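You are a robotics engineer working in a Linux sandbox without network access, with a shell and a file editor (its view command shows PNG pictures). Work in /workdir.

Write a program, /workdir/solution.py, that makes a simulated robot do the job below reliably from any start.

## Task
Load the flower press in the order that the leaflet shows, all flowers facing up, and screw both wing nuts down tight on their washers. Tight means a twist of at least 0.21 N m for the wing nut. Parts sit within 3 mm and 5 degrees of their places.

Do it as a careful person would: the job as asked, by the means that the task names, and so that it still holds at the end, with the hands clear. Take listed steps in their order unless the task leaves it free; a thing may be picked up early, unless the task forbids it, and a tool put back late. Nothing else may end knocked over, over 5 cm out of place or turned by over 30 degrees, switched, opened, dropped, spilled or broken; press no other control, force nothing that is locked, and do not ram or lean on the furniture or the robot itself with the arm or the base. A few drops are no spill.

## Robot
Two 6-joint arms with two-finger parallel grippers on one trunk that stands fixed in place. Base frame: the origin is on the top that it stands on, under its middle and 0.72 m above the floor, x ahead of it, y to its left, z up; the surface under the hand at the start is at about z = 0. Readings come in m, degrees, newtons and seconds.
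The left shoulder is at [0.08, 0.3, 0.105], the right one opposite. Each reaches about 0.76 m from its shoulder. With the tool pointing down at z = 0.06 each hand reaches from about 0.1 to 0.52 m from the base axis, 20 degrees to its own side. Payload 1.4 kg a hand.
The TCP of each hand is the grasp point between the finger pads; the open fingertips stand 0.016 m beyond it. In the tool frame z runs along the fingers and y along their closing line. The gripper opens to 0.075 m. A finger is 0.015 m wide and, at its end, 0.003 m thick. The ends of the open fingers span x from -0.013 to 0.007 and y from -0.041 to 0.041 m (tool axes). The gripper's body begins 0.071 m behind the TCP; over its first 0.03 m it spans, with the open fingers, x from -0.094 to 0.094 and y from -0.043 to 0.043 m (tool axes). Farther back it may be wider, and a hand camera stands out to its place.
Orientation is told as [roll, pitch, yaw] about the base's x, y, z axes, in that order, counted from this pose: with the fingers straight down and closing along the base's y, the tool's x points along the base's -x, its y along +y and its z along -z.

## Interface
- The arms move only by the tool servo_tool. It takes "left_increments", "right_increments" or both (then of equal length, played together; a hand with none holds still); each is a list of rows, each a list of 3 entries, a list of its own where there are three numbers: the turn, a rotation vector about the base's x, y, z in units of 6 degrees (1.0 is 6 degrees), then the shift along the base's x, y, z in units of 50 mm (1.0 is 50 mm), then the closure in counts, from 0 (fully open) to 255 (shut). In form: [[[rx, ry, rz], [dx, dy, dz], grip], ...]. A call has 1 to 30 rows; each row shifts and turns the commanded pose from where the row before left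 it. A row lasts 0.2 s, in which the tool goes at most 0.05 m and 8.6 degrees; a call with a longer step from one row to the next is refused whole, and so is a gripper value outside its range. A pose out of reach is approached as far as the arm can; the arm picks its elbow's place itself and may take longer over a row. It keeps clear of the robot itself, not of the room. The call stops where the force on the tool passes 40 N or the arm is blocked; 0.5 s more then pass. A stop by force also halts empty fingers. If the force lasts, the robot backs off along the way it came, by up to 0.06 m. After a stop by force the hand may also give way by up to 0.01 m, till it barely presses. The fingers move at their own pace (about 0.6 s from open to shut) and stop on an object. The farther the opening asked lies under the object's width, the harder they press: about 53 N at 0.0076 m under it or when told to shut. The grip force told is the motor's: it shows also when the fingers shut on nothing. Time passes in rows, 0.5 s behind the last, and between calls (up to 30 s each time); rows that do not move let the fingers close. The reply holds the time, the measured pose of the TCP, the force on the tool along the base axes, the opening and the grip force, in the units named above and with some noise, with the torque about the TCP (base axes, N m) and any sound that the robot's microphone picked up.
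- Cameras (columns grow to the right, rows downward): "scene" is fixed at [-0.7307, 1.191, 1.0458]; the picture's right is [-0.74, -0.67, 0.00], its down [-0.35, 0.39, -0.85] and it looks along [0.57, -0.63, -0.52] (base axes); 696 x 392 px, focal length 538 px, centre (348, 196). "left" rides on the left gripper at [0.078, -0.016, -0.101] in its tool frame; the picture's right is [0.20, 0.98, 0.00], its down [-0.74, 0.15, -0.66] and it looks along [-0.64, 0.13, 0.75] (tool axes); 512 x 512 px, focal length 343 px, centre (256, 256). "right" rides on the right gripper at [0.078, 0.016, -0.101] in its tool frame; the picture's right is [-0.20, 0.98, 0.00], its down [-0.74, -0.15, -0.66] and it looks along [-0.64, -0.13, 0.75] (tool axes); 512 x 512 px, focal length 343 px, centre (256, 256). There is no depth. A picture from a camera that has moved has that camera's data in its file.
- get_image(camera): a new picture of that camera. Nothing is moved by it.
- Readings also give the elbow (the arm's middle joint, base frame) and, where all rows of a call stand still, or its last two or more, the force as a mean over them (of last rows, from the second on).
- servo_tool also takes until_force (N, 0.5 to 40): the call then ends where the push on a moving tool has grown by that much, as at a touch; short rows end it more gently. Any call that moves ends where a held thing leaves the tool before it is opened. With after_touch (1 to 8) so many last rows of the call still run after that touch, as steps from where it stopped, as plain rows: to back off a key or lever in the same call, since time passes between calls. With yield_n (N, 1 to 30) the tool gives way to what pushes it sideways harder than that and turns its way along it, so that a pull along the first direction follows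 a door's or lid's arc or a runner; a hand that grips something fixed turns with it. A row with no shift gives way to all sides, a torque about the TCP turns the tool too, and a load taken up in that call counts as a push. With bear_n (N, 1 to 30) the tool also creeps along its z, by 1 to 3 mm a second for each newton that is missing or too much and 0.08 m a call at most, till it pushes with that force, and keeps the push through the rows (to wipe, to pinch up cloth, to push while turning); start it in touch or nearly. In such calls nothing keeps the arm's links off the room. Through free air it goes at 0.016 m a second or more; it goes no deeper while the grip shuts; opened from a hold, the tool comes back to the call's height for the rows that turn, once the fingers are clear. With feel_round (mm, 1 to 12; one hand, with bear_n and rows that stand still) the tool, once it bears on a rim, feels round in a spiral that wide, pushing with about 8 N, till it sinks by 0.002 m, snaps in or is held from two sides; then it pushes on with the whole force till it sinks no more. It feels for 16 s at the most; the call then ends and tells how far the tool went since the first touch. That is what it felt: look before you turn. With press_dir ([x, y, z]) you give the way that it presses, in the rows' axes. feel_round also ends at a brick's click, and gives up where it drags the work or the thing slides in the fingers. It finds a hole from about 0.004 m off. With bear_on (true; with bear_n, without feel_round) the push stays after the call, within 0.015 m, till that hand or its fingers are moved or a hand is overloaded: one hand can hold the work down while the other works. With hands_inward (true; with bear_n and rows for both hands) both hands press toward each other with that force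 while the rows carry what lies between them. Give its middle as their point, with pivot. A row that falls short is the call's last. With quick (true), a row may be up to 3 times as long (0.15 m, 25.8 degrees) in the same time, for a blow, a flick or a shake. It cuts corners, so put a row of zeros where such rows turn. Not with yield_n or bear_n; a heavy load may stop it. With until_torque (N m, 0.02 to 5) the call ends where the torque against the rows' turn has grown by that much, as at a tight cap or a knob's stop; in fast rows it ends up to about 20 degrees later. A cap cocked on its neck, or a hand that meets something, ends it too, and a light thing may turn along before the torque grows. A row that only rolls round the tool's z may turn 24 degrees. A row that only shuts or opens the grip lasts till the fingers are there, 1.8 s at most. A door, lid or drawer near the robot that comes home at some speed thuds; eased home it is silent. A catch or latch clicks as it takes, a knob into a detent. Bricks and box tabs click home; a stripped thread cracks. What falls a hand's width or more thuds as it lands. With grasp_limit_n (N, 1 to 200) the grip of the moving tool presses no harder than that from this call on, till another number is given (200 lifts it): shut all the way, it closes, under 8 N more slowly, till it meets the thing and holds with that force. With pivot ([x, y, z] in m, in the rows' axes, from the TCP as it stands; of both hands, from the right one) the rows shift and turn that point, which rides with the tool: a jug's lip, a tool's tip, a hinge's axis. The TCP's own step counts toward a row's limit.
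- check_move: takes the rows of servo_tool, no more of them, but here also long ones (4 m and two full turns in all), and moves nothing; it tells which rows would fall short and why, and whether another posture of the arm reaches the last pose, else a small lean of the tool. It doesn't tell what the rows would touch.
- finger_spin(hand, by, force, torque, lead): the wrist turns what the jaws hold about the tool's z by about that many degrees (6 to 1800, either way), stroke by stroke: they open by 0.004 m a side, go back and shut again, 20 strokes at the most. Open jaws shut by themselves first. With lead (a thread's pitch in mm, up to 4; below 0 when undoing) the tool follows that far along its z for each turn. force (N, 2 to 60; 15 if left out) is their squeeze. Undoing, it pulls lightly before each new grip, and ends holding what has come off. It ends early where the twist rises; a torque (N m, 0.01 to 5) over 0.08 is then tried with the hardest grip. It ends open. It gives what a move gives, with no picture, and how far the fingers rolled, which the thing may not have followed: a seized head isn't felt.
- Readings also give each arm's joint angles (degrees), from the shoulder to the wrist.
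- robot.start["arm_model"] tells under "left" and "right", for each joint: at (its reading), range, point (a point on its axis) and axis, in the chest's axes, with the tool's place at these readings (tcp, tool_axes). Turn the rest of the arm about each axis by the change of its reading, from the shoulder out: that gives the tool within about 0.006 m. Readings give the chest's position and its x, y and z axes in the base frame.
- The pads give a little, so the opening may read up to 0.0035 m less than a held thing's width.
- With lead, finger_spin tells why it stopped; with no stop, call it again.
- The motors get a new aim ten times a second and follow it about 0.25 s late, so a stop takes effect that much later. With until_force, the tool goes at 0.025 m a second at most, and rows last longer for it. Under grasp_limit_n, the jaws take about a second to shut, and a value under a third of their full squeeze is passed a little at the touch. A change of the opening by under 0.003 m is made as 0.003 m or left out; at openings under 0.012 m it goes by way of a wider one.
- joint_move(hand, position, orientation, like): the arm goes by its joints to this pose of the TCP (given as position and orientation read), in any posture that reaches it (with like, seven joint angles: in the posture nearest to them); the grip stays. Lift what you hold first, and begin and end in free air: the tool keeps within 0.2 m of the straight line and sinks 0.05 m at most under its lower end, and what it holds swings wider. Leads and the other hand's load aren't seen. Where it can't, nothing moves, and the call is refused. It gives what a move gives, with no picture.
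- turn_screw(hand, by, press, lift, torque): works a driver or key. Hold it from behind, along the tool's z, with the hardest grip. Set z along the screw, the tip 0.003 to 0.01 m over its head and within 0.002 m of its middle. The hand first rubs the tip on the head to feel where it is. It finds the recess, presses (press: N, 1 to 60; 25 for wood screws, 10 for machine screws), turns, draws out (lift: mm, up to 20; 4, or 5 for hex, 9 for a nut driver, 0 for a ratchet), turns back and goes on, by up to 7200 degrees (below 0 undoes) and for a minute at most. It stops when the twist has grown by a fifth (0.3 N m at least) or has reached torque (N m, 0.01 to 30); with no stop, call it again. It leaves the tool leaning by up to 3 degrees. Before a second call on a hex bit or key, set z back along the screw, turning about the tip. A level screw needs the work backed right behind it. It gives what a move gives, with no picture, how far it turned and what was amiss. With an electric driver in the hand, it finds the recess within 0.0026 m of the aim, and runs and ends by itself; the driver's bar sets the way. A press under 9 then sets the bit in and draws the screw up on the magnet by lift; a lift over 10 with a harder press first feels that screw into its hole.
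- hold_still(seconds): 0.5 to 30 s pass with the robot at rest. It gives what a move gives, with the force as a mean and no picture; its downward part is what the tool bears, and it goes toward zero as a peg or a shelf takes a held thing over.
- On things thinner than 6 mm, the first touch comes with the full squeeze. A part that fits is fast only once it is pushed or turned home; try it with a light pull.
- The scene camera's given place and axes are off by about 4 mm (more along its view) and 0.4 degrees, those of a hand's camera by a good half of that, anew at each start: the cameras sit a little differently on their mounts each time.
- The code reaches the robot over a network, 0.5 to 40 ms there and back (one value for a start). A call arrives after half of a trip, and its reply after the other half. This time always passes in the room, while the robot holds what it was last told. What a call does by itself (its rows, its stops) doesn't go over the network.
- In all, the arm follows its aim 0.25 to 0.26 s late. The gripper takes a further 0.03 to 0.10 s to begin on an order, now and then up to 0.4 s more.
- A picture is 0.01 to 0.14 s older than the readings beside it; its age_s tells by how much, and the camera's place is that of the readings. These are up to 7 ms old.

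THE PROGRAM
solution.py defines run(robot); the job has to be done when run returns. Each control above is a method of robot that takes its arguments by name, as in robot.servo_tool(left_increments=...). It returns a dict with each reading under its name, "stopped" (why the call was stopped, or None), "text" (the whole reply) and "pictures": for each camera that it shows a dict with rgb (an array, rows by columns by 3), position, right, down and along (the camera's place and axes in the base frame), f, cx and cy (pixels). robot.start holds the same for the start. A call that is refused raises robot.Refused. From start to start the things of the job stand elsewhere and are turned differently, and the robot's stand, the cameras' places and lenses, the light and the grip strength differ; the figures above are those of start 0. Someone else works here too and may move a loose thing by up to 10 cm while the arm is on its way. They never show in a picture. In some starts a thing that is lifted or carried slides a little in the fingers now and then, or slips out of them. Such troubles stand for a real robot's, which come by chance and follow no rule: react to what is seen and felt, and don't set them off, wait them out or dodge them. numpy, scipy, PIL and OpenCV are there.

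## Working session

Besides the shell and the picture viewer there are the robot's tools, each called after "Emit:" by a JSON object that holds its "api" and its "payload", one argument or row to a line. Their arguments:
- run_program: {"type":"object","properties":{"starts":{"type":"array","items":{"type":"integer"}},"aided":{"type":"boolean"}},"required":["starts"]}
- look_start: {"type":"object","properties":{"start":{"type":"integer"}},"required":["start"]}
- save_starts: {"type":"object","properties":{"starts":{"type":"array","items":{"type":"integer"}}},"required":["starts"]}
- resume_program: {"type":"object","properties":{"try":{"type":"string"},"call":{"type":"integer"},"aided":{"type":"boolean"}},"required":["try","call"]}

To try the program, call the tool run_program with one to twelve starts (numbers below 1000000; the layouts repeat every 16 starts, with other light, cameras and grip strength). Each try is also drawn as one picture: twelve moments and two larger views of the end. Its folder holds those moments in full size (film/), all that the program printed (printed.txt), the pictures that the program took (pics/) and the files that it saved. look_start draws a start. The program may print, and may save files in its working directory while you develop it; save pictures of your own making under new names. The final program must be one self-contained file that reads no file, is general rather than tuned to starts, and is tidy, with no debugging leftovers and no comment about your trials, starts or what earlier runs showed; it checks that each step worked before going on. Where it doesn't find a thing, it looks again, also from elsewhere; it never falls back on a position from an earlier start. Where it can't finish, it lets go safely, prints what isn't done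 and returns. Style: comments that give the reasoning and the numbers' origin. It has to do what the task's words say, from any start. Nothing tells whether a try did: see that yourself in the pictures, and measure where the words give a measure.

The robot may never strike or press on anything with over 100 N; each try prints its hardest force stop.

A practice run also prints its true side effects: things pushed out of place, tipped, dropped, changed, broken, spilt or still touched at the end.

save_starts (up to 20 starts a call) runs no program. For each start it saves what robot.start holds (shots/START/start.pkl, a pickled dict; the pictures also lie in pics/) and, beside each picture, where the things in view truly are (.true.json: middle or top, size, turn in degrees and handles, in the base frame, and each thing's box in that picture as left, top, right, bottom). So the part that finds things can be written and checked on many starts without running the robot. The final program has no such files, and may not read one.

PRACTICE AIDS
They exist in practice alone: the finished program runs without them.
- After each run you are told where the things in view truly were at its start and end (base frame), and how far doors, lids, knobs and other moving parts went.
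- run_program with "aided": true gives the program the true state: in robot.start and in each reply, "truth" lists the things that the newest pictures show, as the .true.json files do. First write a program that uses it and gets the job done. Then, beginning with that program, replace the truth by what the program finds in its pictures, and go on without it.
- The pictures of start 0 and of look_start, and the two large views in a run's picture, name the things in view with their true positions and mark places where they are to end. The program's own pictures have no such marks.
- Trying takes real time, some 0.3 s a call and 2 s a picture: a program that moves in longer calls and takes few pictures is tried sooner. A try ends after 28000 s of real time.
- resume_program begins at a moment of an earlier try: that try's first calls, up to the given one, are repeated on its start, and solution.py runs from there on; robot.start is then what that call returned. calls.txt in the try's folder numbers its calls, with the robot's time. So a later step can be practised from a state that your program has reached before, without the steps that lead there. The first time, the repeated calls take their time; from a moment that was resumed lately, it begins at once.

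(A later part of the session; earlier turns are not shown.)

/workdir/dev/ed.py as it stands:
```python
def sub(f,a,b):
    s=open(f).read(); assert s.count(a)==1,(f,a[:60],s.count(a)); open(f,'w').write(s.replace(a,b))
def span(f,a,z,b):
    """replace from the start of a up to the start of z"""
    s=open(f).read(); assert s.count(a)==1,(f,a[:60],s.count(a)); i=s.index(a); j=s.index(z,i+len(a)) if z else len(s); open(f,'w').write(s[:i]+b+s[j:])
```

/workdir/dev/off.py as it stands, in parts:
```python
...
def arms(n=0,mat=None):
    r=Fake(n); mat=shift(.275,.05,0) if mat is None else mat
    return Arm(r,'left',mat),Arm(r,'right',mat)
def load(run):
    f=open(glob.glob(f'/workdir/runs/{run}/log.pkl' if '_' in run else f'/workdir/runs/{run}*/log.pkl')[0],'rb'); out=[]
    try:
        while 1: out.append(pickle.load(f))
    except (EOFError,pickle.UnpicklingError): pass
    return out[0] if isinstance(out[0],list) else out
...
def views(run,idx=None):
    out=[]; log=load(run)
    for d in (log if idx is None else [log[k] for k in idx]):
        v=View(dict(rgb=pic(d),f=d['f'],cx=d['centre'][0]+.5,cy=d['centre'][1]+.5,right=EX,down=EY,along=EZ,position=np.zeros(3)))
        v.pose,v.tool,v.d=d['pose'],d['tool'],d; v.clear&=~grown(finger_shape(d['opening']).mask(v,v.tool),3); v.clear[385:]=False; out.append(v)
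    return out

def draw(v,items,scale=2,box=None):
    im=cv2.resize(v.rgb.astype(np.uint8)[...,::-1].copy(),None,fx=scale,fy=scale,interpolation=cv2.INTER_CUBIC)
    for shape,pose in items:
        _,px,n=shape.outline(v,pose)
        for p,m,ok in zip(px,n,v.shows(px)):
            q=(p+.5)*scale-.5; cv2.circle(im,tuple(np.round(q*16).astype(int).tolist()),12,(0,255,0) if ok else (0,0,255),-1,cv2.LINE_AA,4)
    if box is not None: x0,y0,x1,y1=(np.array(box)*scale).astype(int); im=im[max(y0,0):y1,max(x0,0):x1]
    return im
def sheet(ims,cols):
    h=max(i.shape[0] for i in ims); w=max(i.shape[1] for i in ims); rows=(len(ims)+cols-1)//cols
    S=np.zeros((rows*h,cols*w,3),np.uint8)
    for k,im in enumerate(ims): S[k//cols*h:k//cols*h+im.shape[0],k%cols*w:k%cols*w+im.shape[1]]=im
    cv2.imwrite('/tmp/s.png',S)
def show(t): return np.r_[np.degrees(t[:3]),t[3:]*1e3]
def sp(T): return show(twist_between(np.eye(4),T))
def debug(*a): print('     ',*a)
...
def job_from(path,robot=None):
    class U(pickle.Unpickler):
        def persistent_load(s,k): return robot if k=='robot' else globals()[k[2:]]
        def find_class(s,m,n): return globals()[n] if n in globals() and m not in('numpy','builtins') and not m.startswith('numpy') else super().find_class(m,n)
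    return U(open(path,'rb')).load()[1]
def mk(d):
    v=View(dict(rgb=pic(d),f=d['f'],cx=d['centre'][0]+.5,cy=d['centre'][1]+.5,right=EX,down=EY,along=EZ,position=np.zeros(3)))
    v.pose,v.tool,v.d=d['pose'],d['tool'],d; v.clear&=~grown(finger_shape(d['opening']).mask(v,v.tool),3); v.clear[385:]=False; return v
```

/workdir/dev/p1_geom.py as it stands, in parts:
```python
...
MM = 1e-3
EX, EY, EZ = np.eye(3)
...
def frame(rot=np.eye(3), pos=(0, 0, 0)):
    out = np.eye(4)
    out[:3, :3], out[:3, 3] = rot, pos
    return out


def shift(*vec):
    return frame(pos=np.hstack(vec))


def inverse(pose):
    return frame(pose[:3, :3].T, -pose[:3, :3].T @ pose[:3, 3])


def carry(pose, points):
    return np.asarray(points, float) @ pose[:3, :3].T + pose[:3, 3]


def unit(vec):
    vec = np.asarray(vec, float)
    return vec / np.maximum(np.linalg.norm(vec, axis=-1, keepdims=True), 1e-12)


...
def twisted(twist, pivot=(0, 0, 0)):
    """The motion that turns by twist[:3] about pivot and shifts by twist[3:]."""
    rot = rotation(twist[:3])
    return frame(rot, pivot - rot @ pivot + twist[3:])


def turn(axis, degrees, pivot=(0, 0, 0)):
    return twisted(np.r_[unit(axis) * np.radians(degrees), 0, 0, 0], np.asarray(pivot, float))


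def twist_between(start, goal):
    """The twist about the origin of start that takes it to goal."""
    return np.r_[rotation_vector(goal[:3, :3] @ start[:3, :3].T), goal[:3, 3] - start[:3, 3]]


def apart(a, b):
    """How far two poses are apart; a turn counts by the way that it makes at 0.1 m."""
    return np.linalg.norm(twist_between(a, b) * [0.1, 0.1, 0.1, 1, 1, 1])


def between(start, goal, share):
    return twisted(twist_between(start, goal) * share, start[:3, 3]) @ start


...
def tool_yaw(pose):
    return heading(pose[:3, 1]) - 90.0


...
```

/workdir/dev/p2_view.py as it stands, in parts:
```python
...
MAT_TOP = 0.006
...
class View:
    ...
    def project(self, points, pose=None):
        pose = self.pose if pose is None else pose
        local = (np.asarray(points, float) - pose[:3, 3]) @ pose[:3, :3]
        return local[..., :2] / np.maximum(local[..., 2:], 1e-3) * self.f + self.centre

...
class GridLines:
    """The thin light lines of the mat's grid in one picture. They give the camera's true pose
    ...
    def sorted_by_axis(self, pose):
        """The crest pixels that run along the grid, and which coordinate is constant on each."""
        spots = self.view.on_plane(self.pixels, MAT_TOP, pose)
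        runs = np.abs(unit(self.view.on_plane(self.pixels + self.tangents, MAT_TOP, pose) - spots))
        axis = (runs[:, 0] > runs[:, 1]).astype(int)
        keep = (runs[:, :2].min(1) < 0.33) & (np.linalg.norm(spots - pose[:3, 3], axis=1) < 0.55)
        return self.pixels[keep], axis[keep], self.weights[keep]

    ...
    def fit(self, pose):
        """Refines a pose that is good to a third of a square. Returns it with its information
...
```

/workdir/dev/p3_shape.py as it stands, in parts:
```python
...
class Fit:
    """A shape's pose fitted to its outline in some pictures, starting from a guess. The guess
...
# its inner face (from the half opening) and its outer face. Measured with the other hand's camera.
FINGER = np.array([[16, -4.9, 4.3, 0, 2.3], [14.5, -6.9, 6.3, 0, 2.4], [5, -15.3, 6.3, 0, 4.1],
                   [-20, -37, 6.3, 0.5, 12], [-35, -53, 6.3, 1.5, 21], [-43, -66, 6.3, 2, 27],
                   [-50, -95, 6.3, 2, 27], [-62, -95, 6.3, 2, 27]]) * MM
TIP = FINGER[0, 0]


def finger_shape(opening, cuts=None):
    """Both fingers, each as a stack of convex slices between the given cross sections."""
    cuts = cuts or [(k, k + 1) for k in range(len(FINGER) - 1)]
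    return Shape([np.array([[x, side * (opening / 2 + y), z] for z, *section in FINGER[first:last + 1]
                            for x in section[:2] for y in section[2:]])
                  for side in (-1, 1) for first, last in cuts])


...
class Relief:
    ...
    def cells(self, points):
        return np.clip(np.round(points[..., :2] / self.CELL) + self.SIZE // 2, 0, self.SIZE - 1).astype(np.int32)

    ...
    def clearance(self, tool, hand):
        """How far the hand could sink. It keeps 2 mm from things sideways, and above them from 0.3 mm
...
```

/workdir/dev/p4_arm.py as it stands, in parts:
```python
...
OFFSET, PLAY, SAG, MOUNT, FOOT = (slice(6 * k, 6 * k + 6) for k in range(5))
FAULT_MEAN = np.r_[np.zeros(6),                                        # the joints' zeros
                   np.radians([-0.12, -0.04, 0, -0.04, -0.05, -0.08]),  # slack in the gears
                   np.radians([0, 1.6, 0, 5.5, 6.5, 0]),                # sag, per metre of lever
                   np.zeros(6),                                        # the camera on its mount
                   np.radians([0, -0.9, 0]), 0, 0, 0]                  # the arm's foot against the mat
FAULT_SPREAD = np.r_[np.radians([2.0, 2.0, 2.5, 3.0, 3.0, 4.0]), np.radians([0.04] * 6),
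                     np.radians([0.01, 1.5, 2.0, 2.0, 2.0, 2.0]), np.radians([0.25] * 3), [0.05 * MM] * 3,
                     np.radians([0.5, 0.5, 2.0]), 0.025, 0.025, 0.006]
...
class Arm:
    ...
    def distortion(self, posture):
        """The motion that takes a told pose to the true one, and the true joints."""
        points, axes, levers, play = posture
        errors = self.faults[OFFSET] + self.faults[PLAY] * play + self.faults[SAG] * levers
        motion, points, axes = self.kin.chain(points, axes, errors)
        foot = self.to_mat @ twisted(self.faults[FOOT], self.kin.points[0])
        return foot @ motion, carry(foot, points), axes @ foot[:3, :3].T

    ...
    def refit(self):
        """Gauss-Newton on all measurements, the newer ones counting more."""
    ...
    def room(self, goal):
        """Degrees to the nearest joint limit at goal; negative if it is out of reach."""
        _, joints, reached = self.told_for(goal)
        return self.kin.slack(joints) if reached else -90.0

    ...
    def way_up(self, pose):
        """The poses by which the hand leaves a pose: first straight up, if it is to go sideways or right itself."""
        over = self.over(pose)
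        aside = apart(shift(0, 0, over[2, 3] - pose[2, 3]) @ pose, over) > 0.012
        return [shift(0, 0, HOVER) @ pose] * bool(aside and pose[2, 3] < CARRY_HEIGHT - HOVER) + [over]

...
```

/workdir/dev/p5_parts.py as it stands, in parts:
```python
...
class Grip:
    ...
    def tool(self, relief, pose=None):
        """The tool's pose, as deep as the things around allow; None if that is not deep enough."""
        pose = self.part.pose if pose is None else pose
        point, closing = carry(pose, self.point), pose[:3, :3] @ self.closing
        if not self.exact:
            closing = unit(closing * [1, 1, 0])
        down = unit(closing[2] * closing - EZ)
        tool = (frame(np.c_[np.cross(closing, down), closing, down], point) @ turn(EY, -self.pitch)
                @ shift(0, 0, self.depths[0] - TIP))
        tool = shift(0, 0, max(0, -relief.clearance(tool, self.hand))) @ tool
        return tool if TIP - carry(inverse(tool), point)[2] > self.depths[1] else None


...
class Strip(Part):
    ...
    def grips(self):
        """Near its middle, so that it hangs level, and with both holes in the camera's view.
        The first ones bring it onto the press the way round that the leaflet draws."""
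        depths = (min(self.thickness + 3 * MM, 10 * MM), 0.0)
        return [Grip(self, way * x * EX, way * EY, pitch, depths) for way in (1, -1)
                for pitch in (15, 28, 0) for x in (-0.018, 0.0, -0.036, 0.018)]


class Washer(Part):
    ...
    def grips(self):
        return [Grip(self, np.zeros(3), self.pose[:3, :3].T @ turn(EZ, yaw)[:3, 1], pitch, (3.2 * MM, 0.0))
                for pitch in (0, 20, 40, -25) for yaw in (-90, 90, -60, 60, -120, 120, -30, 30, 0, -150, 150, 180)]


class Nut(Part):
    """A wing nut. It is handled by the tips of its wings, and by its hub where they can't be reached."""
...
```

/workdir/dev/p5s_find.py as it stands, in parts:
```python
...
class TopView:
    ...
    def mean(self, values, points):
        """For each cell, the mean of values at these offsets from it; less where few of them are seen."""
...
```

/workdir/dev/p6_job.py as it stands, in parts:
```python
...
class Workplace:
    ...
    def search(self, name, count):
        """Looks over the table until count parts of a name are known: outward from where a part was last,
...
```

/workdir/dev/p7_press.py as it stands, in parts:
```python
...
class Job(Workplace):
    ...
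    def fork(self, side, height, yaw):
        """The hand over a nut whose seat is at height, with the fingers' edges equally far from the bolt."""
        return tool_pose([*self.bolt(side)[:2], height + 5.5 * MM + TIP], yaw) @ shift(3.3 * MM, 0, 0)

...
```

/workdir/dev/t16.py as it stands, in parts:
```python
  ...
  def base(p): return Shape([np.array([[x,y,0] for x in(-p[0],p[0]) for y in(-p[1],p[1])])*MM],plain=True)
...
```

View /tmp/s.png

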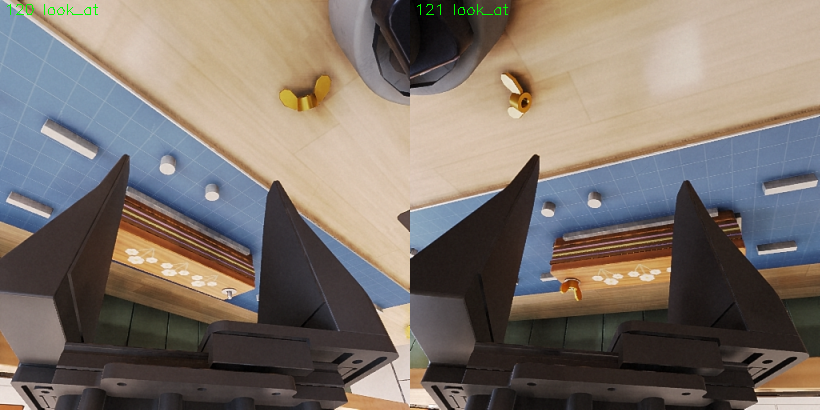

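```bash
cd /workdir/dev; sed -i "/debug('cand', round/d" p5s_find.py; cat > /tmp/c.py <<'E'
exec(open('/workdir/dev/off.py').read())
job=job_from('/workdir/runs/032_start114/ck_nut.pkl')
nut=Nut(); nut.pose=twisted(np.r_[np.radians([115.59,-26.53,-18.88]),-.19182,-.03404,.0089]); job.loose=[nut]
print(sp(inverse(job.main.to_mat)))
for a in job.arms: print(a.hand, show(a.faults[FOOT]), carry(a.to_mat@twisted(a.faults[FOOT],a.kin.points[0]),np.zeros(3))*1e3, carry(a.to_mat,np.zeros(3))*1e3)
relief=job.relief(without=nut)
for a in job.arms:
  for g in nut.grips():
    t=g.tool(relief)
    if t is None: continue
    way=a.way_up(t)[::-1]+[t]
    passed=[between(p,q,s) for p,q in zip(way,way[1:]) for s in (0,.25,.5,.75,1)]
    print(a.hand,g.exact,g.pitch,round(tool_yaw(t)),round(a.room(t)),round(min(relief.clearance(p,g.hand) for p in passed)*1e3,1),round(min(a.room(p) for p in way)))
E
python3 /tmp/c.py
```

```text
[  0.   0.   0. 274.  32.   0.]
left [ -0.33  -0.69  -0.18  14.91 -15.34   1.25] [-259.28  -47.51    2.24] [-274.  -32.    0.]
right [ -0.15  -0.43  -0.26   5.2  -17.69  -3.45] [-266.96  -49.59   -4.68] [-274.  -32.    0.]
left False 30 -183 7 0.0 -11
left False 42 -231 -45 -0.0 -53
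left False 42 -183 -3 -9.0 -11
right False 30 -183 18 0.0 1
right False 42 -231 37 -0.0 34
right False 42 -183 9 -9.0 1
```

```bash
cd /workdir/dev; cat >> /tmp/c.py <<'E'
print()
for g in nut.grips():
    pose=nut.pose
    point, closing = carry(pose, g.point), pose[:3, :3] @ g.closing
    if not g.exact: closing = unit(closing * [1, 1, 0])
    down = unit(closing[2] * closing - EZ)
    tool = (frame(np.c_[np.cross(closing, down), closing, down], point) @ turn(EY, -g.pitch) @ shift(0, 0, g.depths[0] - TIP))
    pts=carry(tool,g.hand); cells=relief.cells(pts); c=pts[:,2]-(0.3*MM+0.06*np.maximum(TIP-5*MM-g.hand[:,2],0))-relief.widened[cells[:,1],cells[:,0]]
    k=c.argmin()
    if abs(g.pitch)>20: print(g.exact,g.pitch,round(tool_yaw(tool)),round(c[k]*1e3,1),g.hand[k]*1e3,pts[k]*1e3)
E
python3 /tmp/c.py | tail -n 24
```

```text
True 30 -117 -925.3 [-54.85 -49.3  -44.  ] [-247.98  -40.99   78.25]
True 30 63 -956.7 [  6.3  49.3 -43. ] [-253.71  -49.68   46.83]
False 30 -27 -959.6 [ 63.92 -43.   -71.  ] [-299.28  -32.32   45.63]
False 30 -207 -897.1 [-95.    18.75 -50.  ] [-248.54  -31.05  106.91]
False 30 -51 -953.3 [  6.3  -43.75 -43.  ] [-248.35  -39.94   50.19]
False 30 -231 -914.3 [-70.14  43.75 -44.  ] [-248.84  -39.32   89.28]
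False 30 -3 -963.3 [ 71.44 -11.73 -71.  ] [-297.24  -44.5    41.87]
False 30 -183 -0.2 [ 4.3  -7.25 16.  ] [-192.33  -30.76    0.1 ]
True -30 -117 -957.6 [ -8.16 -49.3  -43.  ] [-254.47  -51.1    45.9 ]
True -30 63 -42.8 [ 6.3 24.7 14.5] [-222.67  -39.56    2.47]
False -30 -27 -8.1 [-95.     9.25 -50.  ] [-89.31 -81.09  11.91]
False -30 -207 -987.2 [-37.    28.75 -20.  ] [-249.33  -41.88   14.93]
False -30 -51 -884.4 [ 86.48 -43.   -71.  ] [-248.66  -38.35  120.83]
False -30 -231 -986.1 [-41.27  31.15 -24.  ] [-251.5   -15.84   16.26]
False -30 -3 -8.1 [-95.    18.75 -50.  ] [-80.34 -24.87  11.91]
False -30 -183 -989.5 [-86.71  -9.25 -48.  ] [-297.91  -23.46   14.32]
True 42 -117 -898.5 [-86.71 -49.3  -48.  ] [-249.53  -46.16  105.3 ]
True 42 63 -959.3 [ -0.93  49.3  -43.  ] [-254.99  -51.98   44.23]
False 42 -27 -975.4 [ 56.4 -43.  -71. ] [-299.66  -32.13   29.78]
False 42 -207 -11.6 [ 86.48 -19.55 -71.  ] [-78.95 -74.82   9.65]
False 42 -51 -965.8 [  6.3 -38.5 -36. ] [-246.55  -33.79   37.29]
False 42 -231 -6.6 [ 94. -43. -71.] [ -82.41 -108.45    4.62]
False 42 -3 -980.5 [ 63.92 -11.73 -71.  ] [-296.74  -44.52   24.75]
False 42 -183 -6.8 [ 110.  -43. -104.] [-33.26  -2.96  18.44]
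```

```bash
cd /workdir/runs; for r in 03[0-2]*/; do grep -h -A1 "grip [a-z]* \(pink\|purple\|yellow\|lid\)" $r/debug.txt 2>/dev/null | awk -v r=$r '/grip /{room=$NF; next} /look .* straddle/{ if (room<20) {print r, room, substr($0,index($0,"straddle")+8)}; room=99}' ; done | cut -c1-120 | head -n 30; cat > /tmp/d.py <<'E'
exec(open('/workdir/dev/off.py').read())
import re
rows=[]
for f in sorted(glob.glob('/workdir/runs/03[0-2]*/debug.txt')):
    for l in open(f):
        m=re.search(r'look (\d+) (.) (\w+) \[(.*)\]',l)
        if m and m[3]!='calibrate':
            s=np.array(m[4].split(),float); at=s[3:5]+np.cross(np.radians(s[:3]),[0,0,-150])[:2]
            rows.append((np.abs(at).max(),f.split('/')[3],m[1],m[2],m[3],s))
rows.sort(key=lambda r:-r[0])
for r in rows[:14]: print(round(r[0],1),*r[1:])
print(len(rows))
E
python3 /tmp/d.py
```

```text
032_start119/ 11  [  1.95  -0.24   0.52   7.04 -15.81  -3.65]
10.7 032_start119 24 l straddle [  1.95  -0.24   0.52   7.04 -15.81  -3.65]
6.9 031_start118 47 l look_at [ 1.02  0.07  2.33 -1.07 -9.59  0.36]
6.7 031_start119 54 l look_at [ 0.41  0.75 -0.02 -2.03  5.6  -0.26]
5.9 031_start119 17 l straddle [0.37 0.19 0.07 1.66 4.89 0.28]
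5.8 032_start119 17 l straddle [0.32 0.22 0.07 2.22 4.96 0.44]
5.5 031_start119 62 l look_at [ 0.35  0.46 -0.12 -2.48  4.59  0.4 ]
5.5 031_start119 53 l look_at [-0.01  0.58 -0.07 -3.94  3.17  0.24]
5.0 031_start119 48 l look_at [ 0.34  0.08 -0.02  0.1   4.1  -0.48]
4.5 031_start119 57 l look_at [ 0.66 -0.14 -0.06  1.33  2.79  0.12]
4.4 032_start118 136 r straddle [ 1.4  -0.28 -0.42 -2.1   0.72 -4.76]
4.3 031_start119 63 l look_at [ 0.68 -0.19 -0.09  1.42  2.51  0.17]
4.2 031_start112 52 l look_at [ 0.08 -0.03  1.31 -0.5  -4.44 -0.56]
4.2 031_start119 51 l look_at [ 0.18 -0.01 -0.09 -0.89  3.73 -0.43]
3.7 032_start114 196 l look_at [-0.91  0.65 -0.74  1.89  6.07 -0.74]
72
```

```bash
cd /workdir/runs; grep "look" 032_start119/debug.txt | cut -c1-150 | head -n 24; cat > /tmp/e.py <<'E'
exec(open('/workdir/dev/off.py').read())
job=job_from('/workdir/runs/032_start119/ck_read.pkl')
for a in job.arms:
    print(a.hand,np.degrees(a.faults[OFFSET]),np.degrees(a.faults[SAG]),show(a.faults[MOUNT]),show(a.faults[FOOT]))
    for told,posture,seen,info in a.fixes:
        cam=a.distortion(posture)[0]@told@a.camera; m=twist_between(cam,seen); print('   ',show(m),round(m@info@m), seen[:3,3]*1e3)
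E
python3 /tmp/e.py
```

```text
[-1 #4] look 0 r calibrate [-0.17 -1.05  1.29  1.21 11.64 -1.82]
[0 #7] look 1 r calibrate [-0.04  0.17 -0.02 -2.99  0.53 -0.45]
[1 #10] look 2 r calibrate [-0.37  0.13 -0.14 -0.56 -0.49  0.79]
[2 #13] look 3 r calibrate [-0.3  -0.05 -0.14  0.47 -0.24  0.61]
[6 #25] look 7 r calibrate UNFIXED
[7 #29] look 8 l calibrate [-3.93 -2.57  0.69 -8.94  5.85 -4.84]
[8 #32] look 9 l calibrate [ 0.19 -0.06  0.08 10.07 -2.37 -6.83]
[9 #35] look 10 l calibrate UNFIXED
[10 #38] look 11 l calibrate [ 0.13 -0.35 -0.06  1.61 -4.45 -1.66]
[11 #41] look 12 l calibrate [-0.02  0.27  0.03 -2.35 -3.7  -0.59]
[12 #44] look 13 l calibrate [-0.51  0.64  0.15 -3.4   0.   -1.69]
[13 #47] look 14 l calibrate UNFIXED
[15 #52] look 16 l read_order UNFIXED
[16 #57] look 17 l straddle [0.32 0.22 0.07 2.22 4.96 0.44]
[23 #85] look 24 l straddle [  1.95  -0.24   0.52   7.04 -15.81  -3.65]
left [ 0.37  0.09  0.76 -5.75 -1.76  1.17] [ 0.    1.06 -0.43  4.82  8.3  -0.18] [ 0.03  0.26 -0.36 -0.04  0.02  0.  ] [ 0.49 -0.77 -0.24 -9.67 14.11 -3.52]
    [ 0.1  -0.2   0.03  1.93  1.56  0.27] 40 [-122.97  158.62  196.46]
    [0.29 0.06 0.09 0.77 3.46 0.33] 57 [-137.61  192.91  211.98]
    [-0.05 -0.08  0.06  0.24 -0.42 -0.08] 2 [-103.17  343.11  199.38]
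    [ 0.02  0.18  0.07 -0.62 -1.66  0.29] 19 [ -8.65 234.8  200.58]
    [-0.3   0.48  0.16 -2.85 -0.79 -0.8 ] 80 [ -4.08 223.6  204.62]
    [-0.03  0.06  0.08 -0.96 -1.16  0.59] 15 [-14.79 148.17 190.23]
right [-0.43 -0.04 -0.52  0.08  0.94 -2.2 ] [0.   1.06 0.23 5.5  5.65 0.01] [-0.17  0.07 -0.01  0.03  0.   -0.  ] [-0.04 -0.82 -0.45 -5.24 17.04 -2.53]
    [ 0.14 -0.01  0.15 -1.1  -0.17 -0.41] 9 [-119.34 -143.58  204.73]
    [ 0.09  0.07  0.06 -0.3   0.13 -0.35] 2 [-148.15 -192.65  216.02]
    [-0.03  0.01 -0.05  0.11  0.04 -0.12] 0 [-156.06 -329.78  216.55]
    [-0.1  -0.12 -0.08 -0.16 -0.32 -0.04] 2 [-100.4  -341.15  196.04]
    [-0.02  0.13 -0.06 -0.16  1.01  0.28] 5 [-153.14 -183.37  187.93]
    [-0.04  0.04 -0.04  0.84 -0.24 -0.08] 3 [  -4.57 -232.69  196.29]
    [-0.09 -0.01 -0.06  0.76 -0.08  0.52] 5 [  -1.69 -218.89  202.7 ]
```

```bash
cat > /tmp/e.py <<'E'
exec(open('/workdir/dev/off.py').read())
import copy
job=job_from('/workdir/runs/032_start119/ck_read.pkl')
a=job.arms[0]; base=list(a.fixes)
def cost(fixes):
    a.fixes=fixes; a.faults=FAULT_MEAN.copy()
    for k in range(12): a.refit()
    ms=[twist_between(a.distortion(p)[0]@t@a.camera,s) for t,p,s,i in fixes]
    return [round(m@f[3]@m) for m,f in zip(ms,fixes)], round(np.sum(((a.faults-FAULT_MEAN)/FAULT_SPREAD)**2),1)
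print(cost(base)); print(np.degrees(a.faults[OFFSET]),np.degrees(a.faults[SAG]),show(a.faults[MOUNT]),show(a.faults[FOOT]))
for k in range(len(base)):
    print('without',k,cost(base[:k]+base[k+1:]))
print(sp(inverse(a.mount)@a.seen_mount), sp(inverse(job.arms[1].mount)@job.arms[1].seen_mount))
vs=views('032_start119',[8,9,10,11,12])
ims=[]
for v in vs[:3]:
    ims.append(draw(v,[(finger_shape(.075,[(0,2)]),v.tool)],1,(100,130,420,330)))
sheet(ims,3)
E
python3 /tmp/e.py
```

```text
([77, 85, 2, 7, 49, 3], np.float64(13.0))
[ 0.43  0.3   0.7  -5.87 -1.89  1.37] [ 0.    0.59 -0.39  4.92  8.51 -0.15] [ 0.03  0.29 -0.31 -0.03  0.02  0.  ] [  0.54  -0.78  -0.3  -10.36  14.55  -2.96]
without 0 ([92, 4, 4, 38, 3], np.float64(13.3))
without 1 ([84, 4, 5, 36, 2], np.float64(13.2))
without 2 ([81, 64, 11, 41, 4], np.float64(13.5))
without 3 ([56, 71, 3, 60, 7], np.float64(12.7))
without 4 ([61, 66, 2, 11, 4], np.float64(8.9))
without 5 ([56, 70, 3, 14, 47], np.float64(14.8))
[-0.    0.13 -0.15  0.86  0.99 -6.19] [-0.   -0.04  0.05  0.6   1.58  0.96]
```

```bash
cat > /tmp/e.py <<'E'
exec(open('/workdir/dev/off.py').read())
vs=views('032_start119',[8,9,10,11,12,13,14,17])
ims=[]
for v in vs:
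    g=GridLines(v); f=g.fit(v.pose)
    px,ax,w=g.sorted_by_axis(v.pose)
    print(len(px),f and (show(twist_between(v.pose,f[0])), show(np.sqrt(np.diag(np.linalg.inv(f[1]))))))
    im=v.rgb.astype(np.uint8)[...,::-1].copy()
    for x in np.arange(-.12,.121,.02):
        for y in np.arange(-.42,.421,.02):
            p=v.project([x,y,MAT_TOP])
            if np.abs(p).max()<600: cv2.circle(im,tuple(p.round().astype(int).tolist()),2,(0,0,255),-1)
    ims.append(im[:385])
sheet([ims[k] for k in (0,1,4,5)],2)
E
python3 /tmp/e.py
```

```text
3085 (array([-0., -0., -0., -0.,  0., -0.]), array([0.03, 0.03, 0.02, 0.13, 0.12, 0.09]))
927 (array([ 0.  , -0.  ,  0.  , -0.01, -0.02, -0.  ]), array([0.07, 0.11, 0.04, 0.31, 0.47, 0.49]))
476 None
1246 (array([ 0.01,  0.  ,  0.  , -0.  , -0.03,  0.01]), array([0.04, 0.05, 0.02, 0.2 , 0.18, 0.12]))
1676 (array([ 0.02, -0.01,  0.01, -0.07, -0.08,  0.06]), array([0.05, 0.04, 0.02, 0.19, 0.17, 0.15]))
2450 (array([-0.  , -0.02,  0.  , -0.07,  0.01, -0.02]), array([0.04, 0.04, 0.01, 0.15, 0.13, 0.12]))
218 None
715 (array([-0.03,  0.07, -0.02,  0.09,  0.18,  0.19]), array([0.04, 0.07, 0.03, 0.11, 0.17, 0.23]))
```

View /tmp/s.png

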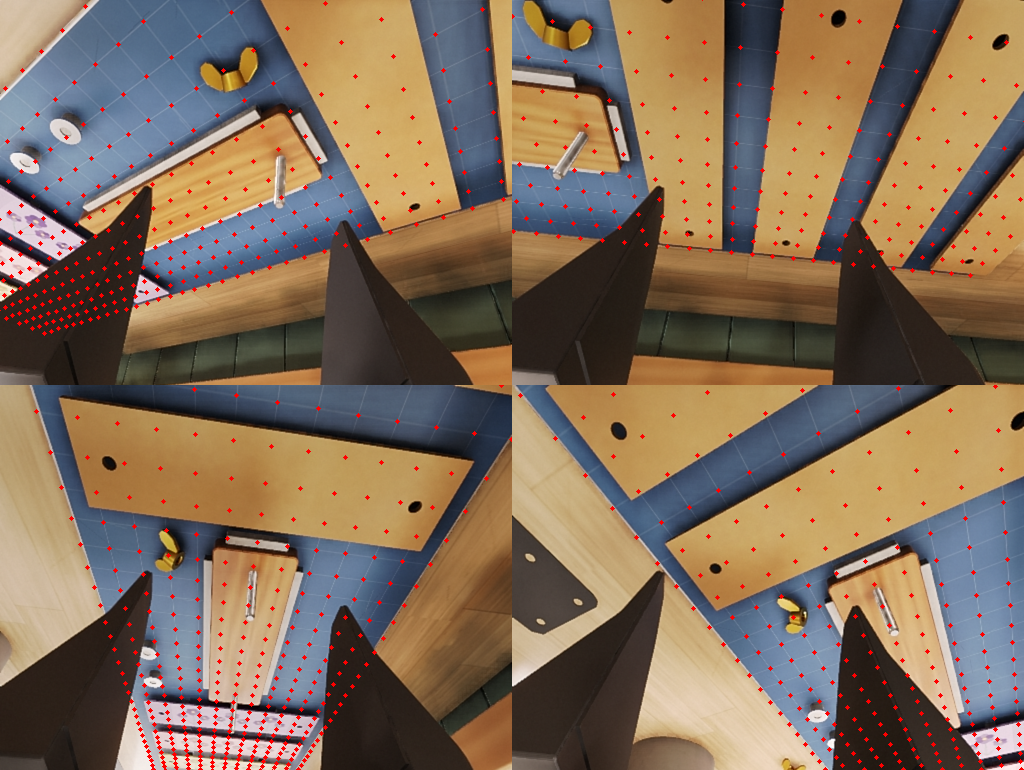

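```bash
cat > /tmp/e.py <<'E'
exec(open('/workdir/dev/off.py').read())
def cost(a):
    a.faults=FAULT_MEAN.copy()
    for k in range(12): a.refit()
    ms=[twist_between(a.distortion(p)[0]@t@a.camera,s) for t,p,s,i in a.fixes]
    return round(np.mean([m@f[3]@m for m,f in zip(ms,a.fixes)]),1), round(float(np.sum(((a.faults-FAULT_MEAN)/FAULT_SPREAD)**2)),1)
for r in sorted(glob.glob('/workdir/runs/03[12]*/ck_read.pkl')):
    job=job_from(r)
    for a in job.arms:
        FAULT_SPREAD[21:24]=.05*MM; c=cost(a)
        FAULT_SPREAD[21:24]=5*MM; d=cost(a)
        print(r.split('/')[3],a.hand[0],len(a.fixes),c,d,'tips',sp(a.seen_mount@inverse(a.mount))[3:],'extra',show(a.faults[MOUNT])[3:])
E
python3 /tmp/e.py
```

```text
031_start112 l 6 (np.float64(3.6), 4.6) (np.float64(1.7), 3.3) tips [-2.77 -0.7   4.92] extra [ 1.29  0.03 -0.41]
031_start112 r 6 (np.float64(4.1), 4.6) (np.float64(1.9), 2.4) tips [-0.74  0.2  -2.51] extra [ 1.22 -0.32  0.21]
031_start113 l 7 (np.float64(3.4), 4.4) (np.float64(2.3), 4.4) tips [1.28 2.1  0.95] extra [ 1.   -0.08  0.23]
031_start113 r 8 (np.float64(5.0), 5.4) (np.float64(1.5), 3.9) tips [1.01 0.19 0.84] extra [ 1.48 -0.3  -0.24]
031_start114 l 7 (np.float64(5.1), 5.0) (np.float64(3.2), 5.1) tips [ 3.1   0.61 -0.74] extra [1.26 0.43 0.71]
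031_start114 r 8 (np.float64(5.9), 7.1) (np.float64(2.9), 6.6) tips [0.79 0.46 1.49] extra [ 1.5  -0.49  0.75]
031_start115 l 6 (np.float64(3.9), 2.7) (np.float64(1.6), 1.8) tips [-1.64  0.83  0.3 ] extra [ 1.28  0.52 -1.4 ]
031_start115 r 6 (np.float64(4.3), 3.6) (np.float64(1.9), 1.6) tips [-2.9   1.33 -0.98] extra [ 1.21 -0.03 -0.31]
031_start116 l 7 (np.float64(5.1), 5.6) (np.float64(3.0), 5.4) tips [2.42 0.39 0.19] extra [ 1.4  -0.2   1.26]
031_start116 r 6 (np.float64(3.3), 3.7) (np.float64(1.7), 2.7) tips [ 2.58 -3.01 -2.98] extra [ 0.92 -0.32 -0.37]
031_start117 l 6 (np.float64(3.6), 5.4) (np.float64(2.1), 4.2) tips [ 0.21 -1.33  1.85] extra [ 0.99  0.59 -1.42]
031_start117 r 6 (np.float64(4.2), 4.7) (np.float64(1.3), 2.3) tips [-1.44  0.7   4.03] extra [ 1.38 -0.52 -0.01]
031_start118 l 6 (np.float64(4.2), 2.6) (np.float64(2.1), 1.8) tips [-1.53  0.17  4.43] extra [ 1.3   0.38 -0.84]
031_start118 r 7 (np.float64(4.3), 3.7) (np.float64(2.2), 2.7) tips [-0.3  -1.54 -1.35] extra [ 1.43 -0.22  2.08]
031_start119 l 6 (np.float64(35.2), 13.1) (np.float64(1.5), 8.1) tips [ 3.21  0.64 -4.91] extra [-3.76  2.86  3.49]
031_start119 r 7 (np.float64(4.9), 5.1) (np.float64(1.6), 3.9) tips [-1.9   0.13 -0.3 ] extra [ 1.51 -0.32 -0.51]
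032_start112 l 6 (np.float64(4.0), 5.6) (np.float64(1.8), 4.1) tips [-2.8  -0.71  4.91] extra [ 1.34 -0.01 -0.86]
032_start112 r 6 (np.float64(4.6), 4.6) (np.float64(1.9), 2.4) tips [-0.74  0.2  -2.52] extra [ 1.3  -0.5   0.08]
032_start113 l 7 (np.float64(3.6), 4.3) (np.float64(2.4), 4.7) tips [1.28 2.1  0.94] extra [1.05 0.05 0.45]
032_start113 r 8 (np.float64(4.6), 4.6) (np.float64(1.6), 3.1) tips [1.01 0.19 0.85] extra [ 1.34 -0.15 -0.42]
032_start114 l 7 (np.float64(3.8), 5.4) (np.float64(3.0), 5.4) tips [ 3.08  0.61 -0.74] extra [0.91 0.5  1.48]
032_start114 r 8 (np.float64(5.9), 6.7) (np.float64(2.8), 6.4) tips [0.78 0.46 1.5 ] extra [ 1.52 -0.29  0.77]
032_start115 l 6 (np.float64(4.3), 2.4) (np.float64(1.9), 1.5) tips [-1.64  0.83  0.28] extra [ 1.43  0.44 -0.29]
032_start115 r 6 (np.float64(2.9), 3.0) (np.float64(1.1), 1.4) tips [-2.92  1.34 -0.98] extra [ 1.28 -0.11  1.47]
032_start117 l 6 (np.float64(3.7), 5.3) (np.float64(2.0), 4.2) tips [ 0.2  -1.34  1.86] extra [1.24 0.33 0.04]
032_start117 r 6 (np.float64(5.4), 5.6) (np.float64(1.7), 2.3) tips [-1.44  0.69  4.04] extra [ 1.54 -0.15 -0.21]
032_start118 l 6 (np.float64(4.7), 2.4) (np.float64(2.0), 2.3) tips [-1.51  0.17  4.45] extra [ 1.13  0.42 -2.92]
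032_start118 r 7 (np.float64(5.7), 3.9) (np.float64(3.3), 2.4) tips [-0.29 -1.54 -1.37] extra [ 1.33 -0.24  0.59]
032_start119 l 6 (np.float64(37.3), 13.0) (np.float64(2.2), 8.0) tips [ 3.48  0.45 -5.32] extra [-3.91  2.77  3.73]
032_start119 r 7 (np.float64(4.0), 4.7) (np.float64(1.3), 2.6) tips [-1.89  0.13 -0.32] extra [ 1.29 -0.22 -0.99]
032_start120 l 6 (np.float64(2.9), 8.8) (np.float64(0.6), 7.2) tips [-1.8  -1.85  1.72] extra [ 1.32  0.47 -1.14]
032_start120 r 7 (np.float64(4.1), 6.1) (np.float64(1.5), 3.9) tips [0.31 0.9  1.54] extra [ 1.1  -0.09 -1.34]
```

```bash
cat > /tmp/e.py <<'E'
exec(open('/workdir/dev/off.py').read())
job=job_from('/workdir/runs/032_start119/ck_read.pkl'); a=job.arms[0]
vs=views('032_start119',[8,9,10,11,12])
for v in vs: v.pose=a.mount; v.clear[3:-3,3:-3]=True
ig=lambda points, *_: points[:, 2] < points[:, 2].max() - 8 * MM
for x in (-5,-2.5,0,2.5,5):
  for z in (-5,-2.5,2.5,5):
    f=Fit(finger_shape(.075,[(0,2)]),shift(x*MM,0,z*MM),vs,[0,0,.3]+[4*MM]*3,(8,5,3,2,1.5,1.5),ignore=ig); print(x,z,sp(f.pose)[2:],round(f.support,2),end=' | ')
  print()
bad=a.mount@inverse(a.seen_mount)
ims=[draw(v,[(finger_shape(.075,[(0,2)]),bad)],4,b) for v in (vs[0],vs[4]) for b in ((115,170,175,240),(315,205,375,275))]
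sheet(ims,4)
E
python3 /tmp/e.py
```

```text
-5 -5 [-0.02 -8.48  0.04  2.88] 0.22 | -5 -2.5 [ 0.18 -3.56 -0.42  5.4 ] 0.38 | -5 2.5 [ 0.18 -3.82 -0.23  5.85] 0.38 | -5 5 [ 0.19 -3.88 -0.2   5.93] 0.37 | 
-2.5 -5 [ 0.18 -3.4  -0.54  5.12] 0.39 | -2.5 -2.5 [ 0.12 -3.5  -0.49  5.22] 0.39 | -2.5 2.5 [ 0.2  -3.48 -0.45  5.32] 0.4 | -2.5 5 [ 0.22 -3.47 -0.45  5.35] 0.4 | 
0 -5 [-0.01 -0.73 -1.26 -5.96] 0.11 | 0 -2.5 [ 0.15 -2.48 -1.21  3.57] 0.4 | 0 2.5 [ 0.22 -3.45 -0.45  5.33] 0.4 | 0 5 [ 0.21 -3.47 -0.44  5.35] 0.4 | 
2.5 -5 [  0.19   5.77  -1.91 -10.43] 0.43 | 2.5 -2.5 [ 0.04  2.74 -0.38 -3.24] 0.08 | 2.5 2.5 [ 0.04  1.74 -1.99  1.72] 0.18 | 2.5 5 [ 0.06  1.04 -1.53  2.75] 0.18 | 
5 -5 [  0.19   5.77  -1.91 -10.42] 0.43 | 5 -2.5 [ 0.07  4.98 -2.24 -8.87] 0.42 | 5 2.5 [ 0.08  1.78 -1.72  2.27] 0.18 | 5 5 [ 0.08  1.76 -1.58  2.63] 0.18 | 
```

View /tmp/s.png

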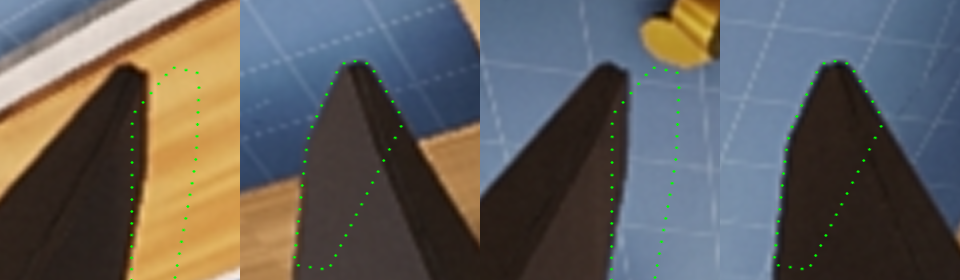

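```bash
cd /workdir/dev; cat ed.py; cp -r /workdir/dev /workdir/dev_bak_2110; cat > /tmp/ed1.py <<'E'
exec(open('/workdir/dev/ed.py').read())
span('p3_shape.py','FINGER = np.array','TIP = FINGER[0, 0]','''FINGER = np.array([[16, -3.7, 5.5, 0, 2.3], [14.5, -5.7, 7.5, 0, 2.4], [5, -14.1, 7.5, 0, 4.1],
                   [-20, -36, 7.5, 0.5, 12], [-35, -52, 7.5, 1.5, 21], [-43, -65, 7.5, 2, 27],
                   [-50, -94, 7.5, 2, 27], [-62, -94, 7.5, 2, 27]]) * MM
''')
sub('p3_shape.py','TIP = FINGER[0, 0]\n','TIP, TIP_MIDDLE = FINGER[0, 0], FINGER[0, 1:3].mean()   # z and x of the fingertips\' ends\n')
sub('p5_parts.py','@ shift(0, 0, self.depths[0] - TIP))','@ shift(-TIP_MIDDLE, 0, self.depths[0] - TIP))')
sub('p7_press.py','@ shift(3.3 * MM, 0, 0)','@ shift(2.1 * MM, 0, 0)')
E
python3 /tmp/ed1.py; grep -n "^TIP\|^FINGER" -A3 p3_shape.py | head -12; cat > /tmp/e.py <<'E'
exec(open('/workdir/dev/off.py').read())
import time,itertools
L,R=arms()
ig=lambda points, *_: points[:, 2] < points[:, 2].max() - 8 * MM
seen=set()
for r in sorted(glob.glob('/workdir/runs/0[23]*/log.pkl'),reverse=True):
    name=r.split('/')[3]; st=name.split('_')[1]
    if st in seen: continue
    f=open(r,'rb'); log=[]
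    try:
        for k in range(16): log.append(pickle.load(f))
    except Exception: pass
    if not log or isinstance(log[0],list) or log[0]['tag']!='calibrate': continue
    seen.add(st)
    for a in (L,R):
        vs=[mk(d) for d in log if d['hand']==a.hand and d['opening']>.074][:5]
        if not vs: continue
        for v in vs: v.pose=a.mount; v.clear[3:-3,3:-3]=True
        out=[]
        for n in (1,5):
            gs=[shift(a.mount[:3,:3]@np.array(s)*MM) for s in itertools.product((0,-4,4),(0,-4,4),(0,-6,6))]
            t=time.time(); fs=sorted((Fit(finger_shape(.075,[(0,2)]),g,vs[:n],[0,0,.3]+[5*MM]*3,(8,5,3,2,1.5,1.5),ignore=ig) for g in gs),key=lambda f:-f.support)
            near=[f for f in fs if apart(f.pose,fs[0].pose)<1*MM]; far=[f for f in fs if apart(f.pose,fs[0].pose)>2*MM]
            out+=[sp(fs[0].pose)[3:].round(1),round(fs[0].support,2),len(near),far and round(far[0].support,2),'|']
        print(st,a.hand[0],*out,round(time.time()-t,1))
E
python3 /tmp/e.py
```

```text
def sub(f,a,b):
    s=open(f).read(); assert s.count(a)==1,(f,a[:60],s.count(a)); open(f,'w').write(s.replace(a,b))
def span(f,a,z,b):
    """replace from the start of a up to the start of z"""
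    s=open(f).read(); assert s.count(a)==1,(f,a[:60],s.count(a)); i=s.index(a); j=s.index(z,i+len(a)) if z else len(s); open(f,'w').write(s[:i]+b+s[j:])
143:FINGER = np.array([[16, -3.7, 5.5, 0, 2.3], [14.5, -5.7, 7.5, 0, 2.4], [5, -14.1, 7.5, 0, 4.1],
144-                   [-20, -36, 7.5, 0.5, 12], [-35, -52, 7.5, 1.5, 21], [-43, -65, 7.5, 2, 27],
145-                   [-50, -94, 7.5, 2, 27], [-62, -94, 7.5, 2, 27]]) * MM
146:TIP, TIP_MIDDLE = FINGER[0, 0], FINGER[0, 1:3].mean()   # z and x of the fingertips' ends
147-
148-
149-def finger_shape(opening, cuts=None):
start120 l [ 0.6  1.9 -1.7] 0.78 13 0.45 | [ 0.6  1.9 -1.7] 0.69 14 0.4 | 0.5
start120 r [-1.6 -0.9 -1.5] 0.77 6 0.49 | [-1.5 -0.9 -1.5] 0.73 7 0.45 | 0.5
start119 l [-0.3 -3.7 -2.2] 0.75 9 0.38 | [-0.2 -3.7 -2.2] 0.77 10 0.42 | 0.5
start119 r [ 0.8 -0.1  0.5] 0.61 8 0.41 | [ 0.7 -0.1  0.3] 0.63 10 0.38 | 0.5
start118 l [ 0.4 -0.2 -4.5] 0.63 7 0.48 | [ 0.4 -0.2 -4.6] 0.66 12 0.39 | 0.5
start118 r [-0.4  1.6  1.4] 0.57 13 0.37 | [-0.8  1.6  1.2] 0.59 12 0.37 | 0.5
start117 l [-1.4  1.3 -1.9] 0.74 9 0.44 | [-1.4  1.3 -1.9] 0.69 11 0.41 | 0.5
start117 r [ 0.1 -0.7 -3.9] 0.67 6 0.42 | [ 0.2 -0.7 -4. ] 0.63 7 0.38 | 0.5
start115 l [ 0.4 -0.8 -0.3] 0.8 11 0.49 | [ 0.4 -0.8 -0.3] 0.74 11 0.45 | 0.5
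start115 r [ 1.8 -1.4  1.2] 0.79 11 0.48 | [ 1.7 -1.3  1. ] 0.74 12 0.44 | 0.5
start114 l [-4.3 -0.5  1. ] 0.73 8 0.47 | [-4.4 -0.6  0.9] 0.76 10 0.44 | 0.5
start114 r [-2.  -0.5 -1.3] 0.78 6 0.49 | [-2.2 -0.5 -1.4] 0.71 6 0.45 | 0.5
start113 l [-2.5 -2.1 -1. ] 0.8 7 0.49 | [-2.5 -2.1 -1. ] 0.81 10 0.47 | 0.5
start113 r [-2.2 -0.2 -0.8] 0.7 2 0.43 | [-2.2 -0.2 -0.9] 0.68 7 0.42 | 0.5
start112 l [ 1.6  0.7 -5. ] 0.75 6 0.52 | [ 1.6  0.7 -4.9] 0.71 11 0.43 | 0.5
start112 r [-0.6 -0.2  2.6] 0.71 10 0.44 | [-0.5 -0.2  2.5] 0.67 12 0.38 | 0.5
start116 l [-3.5 -0.4 -0.3] 0.8 8 0.52 | [-3.5 -0.4 -0.3] 0.77 10 0.43 | 0.5
start116 r [-3.8  3.   2.9] 0.78 5 0.55 | [-3.7  3.   2.8] 0.75 7 0.47 | 0.5
start98 l [-1.2 -2.7  0.5] 0.73 10 0.42 | [-1.2 -2.6  0.5] 0.72 12 0.42 | 0.5
start98 r [ 4.   0.8 -4.4] 0.82 6 0.49 | [ 4.   0.8 -4.5] 0.74 6 0.45 | 0.5
start110 l [-0.8 -1.2 -3.4] 0.76 7 0.47 | [-0.8 -1.2 -3.4] 0.78 9 0.47 | 0.5
start110 r [-1.6 -2.8  0.2] 0.76 7 0.49 | [-1.6 -2.8  0.1] 0.74 8 0.46 | 0.5
start109 l [-2.9 -2.7  0.7] 0.77 6 0.48 | [-2.9 -2.6  0.8] 0.79 10 0.44 | 0.5
start109 r [-0.4  0.4  0.7] 0.74 5 0.5 | [-0.4  0.4  0.6] 0.7 11 0.41 | 0.5
start108 l [ 2.3 -1.5 -0.5] 0.78 12 0.46 | [ 2.2 -1.5 -0.5] 0.73 14 0.43 | 0.5
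start108 r [-4.3 -2.7 -0.7] 0.78 2 0.55 | [-4.3 -2.7 -0.7] 0.69 6 0.39 | 0.5
```

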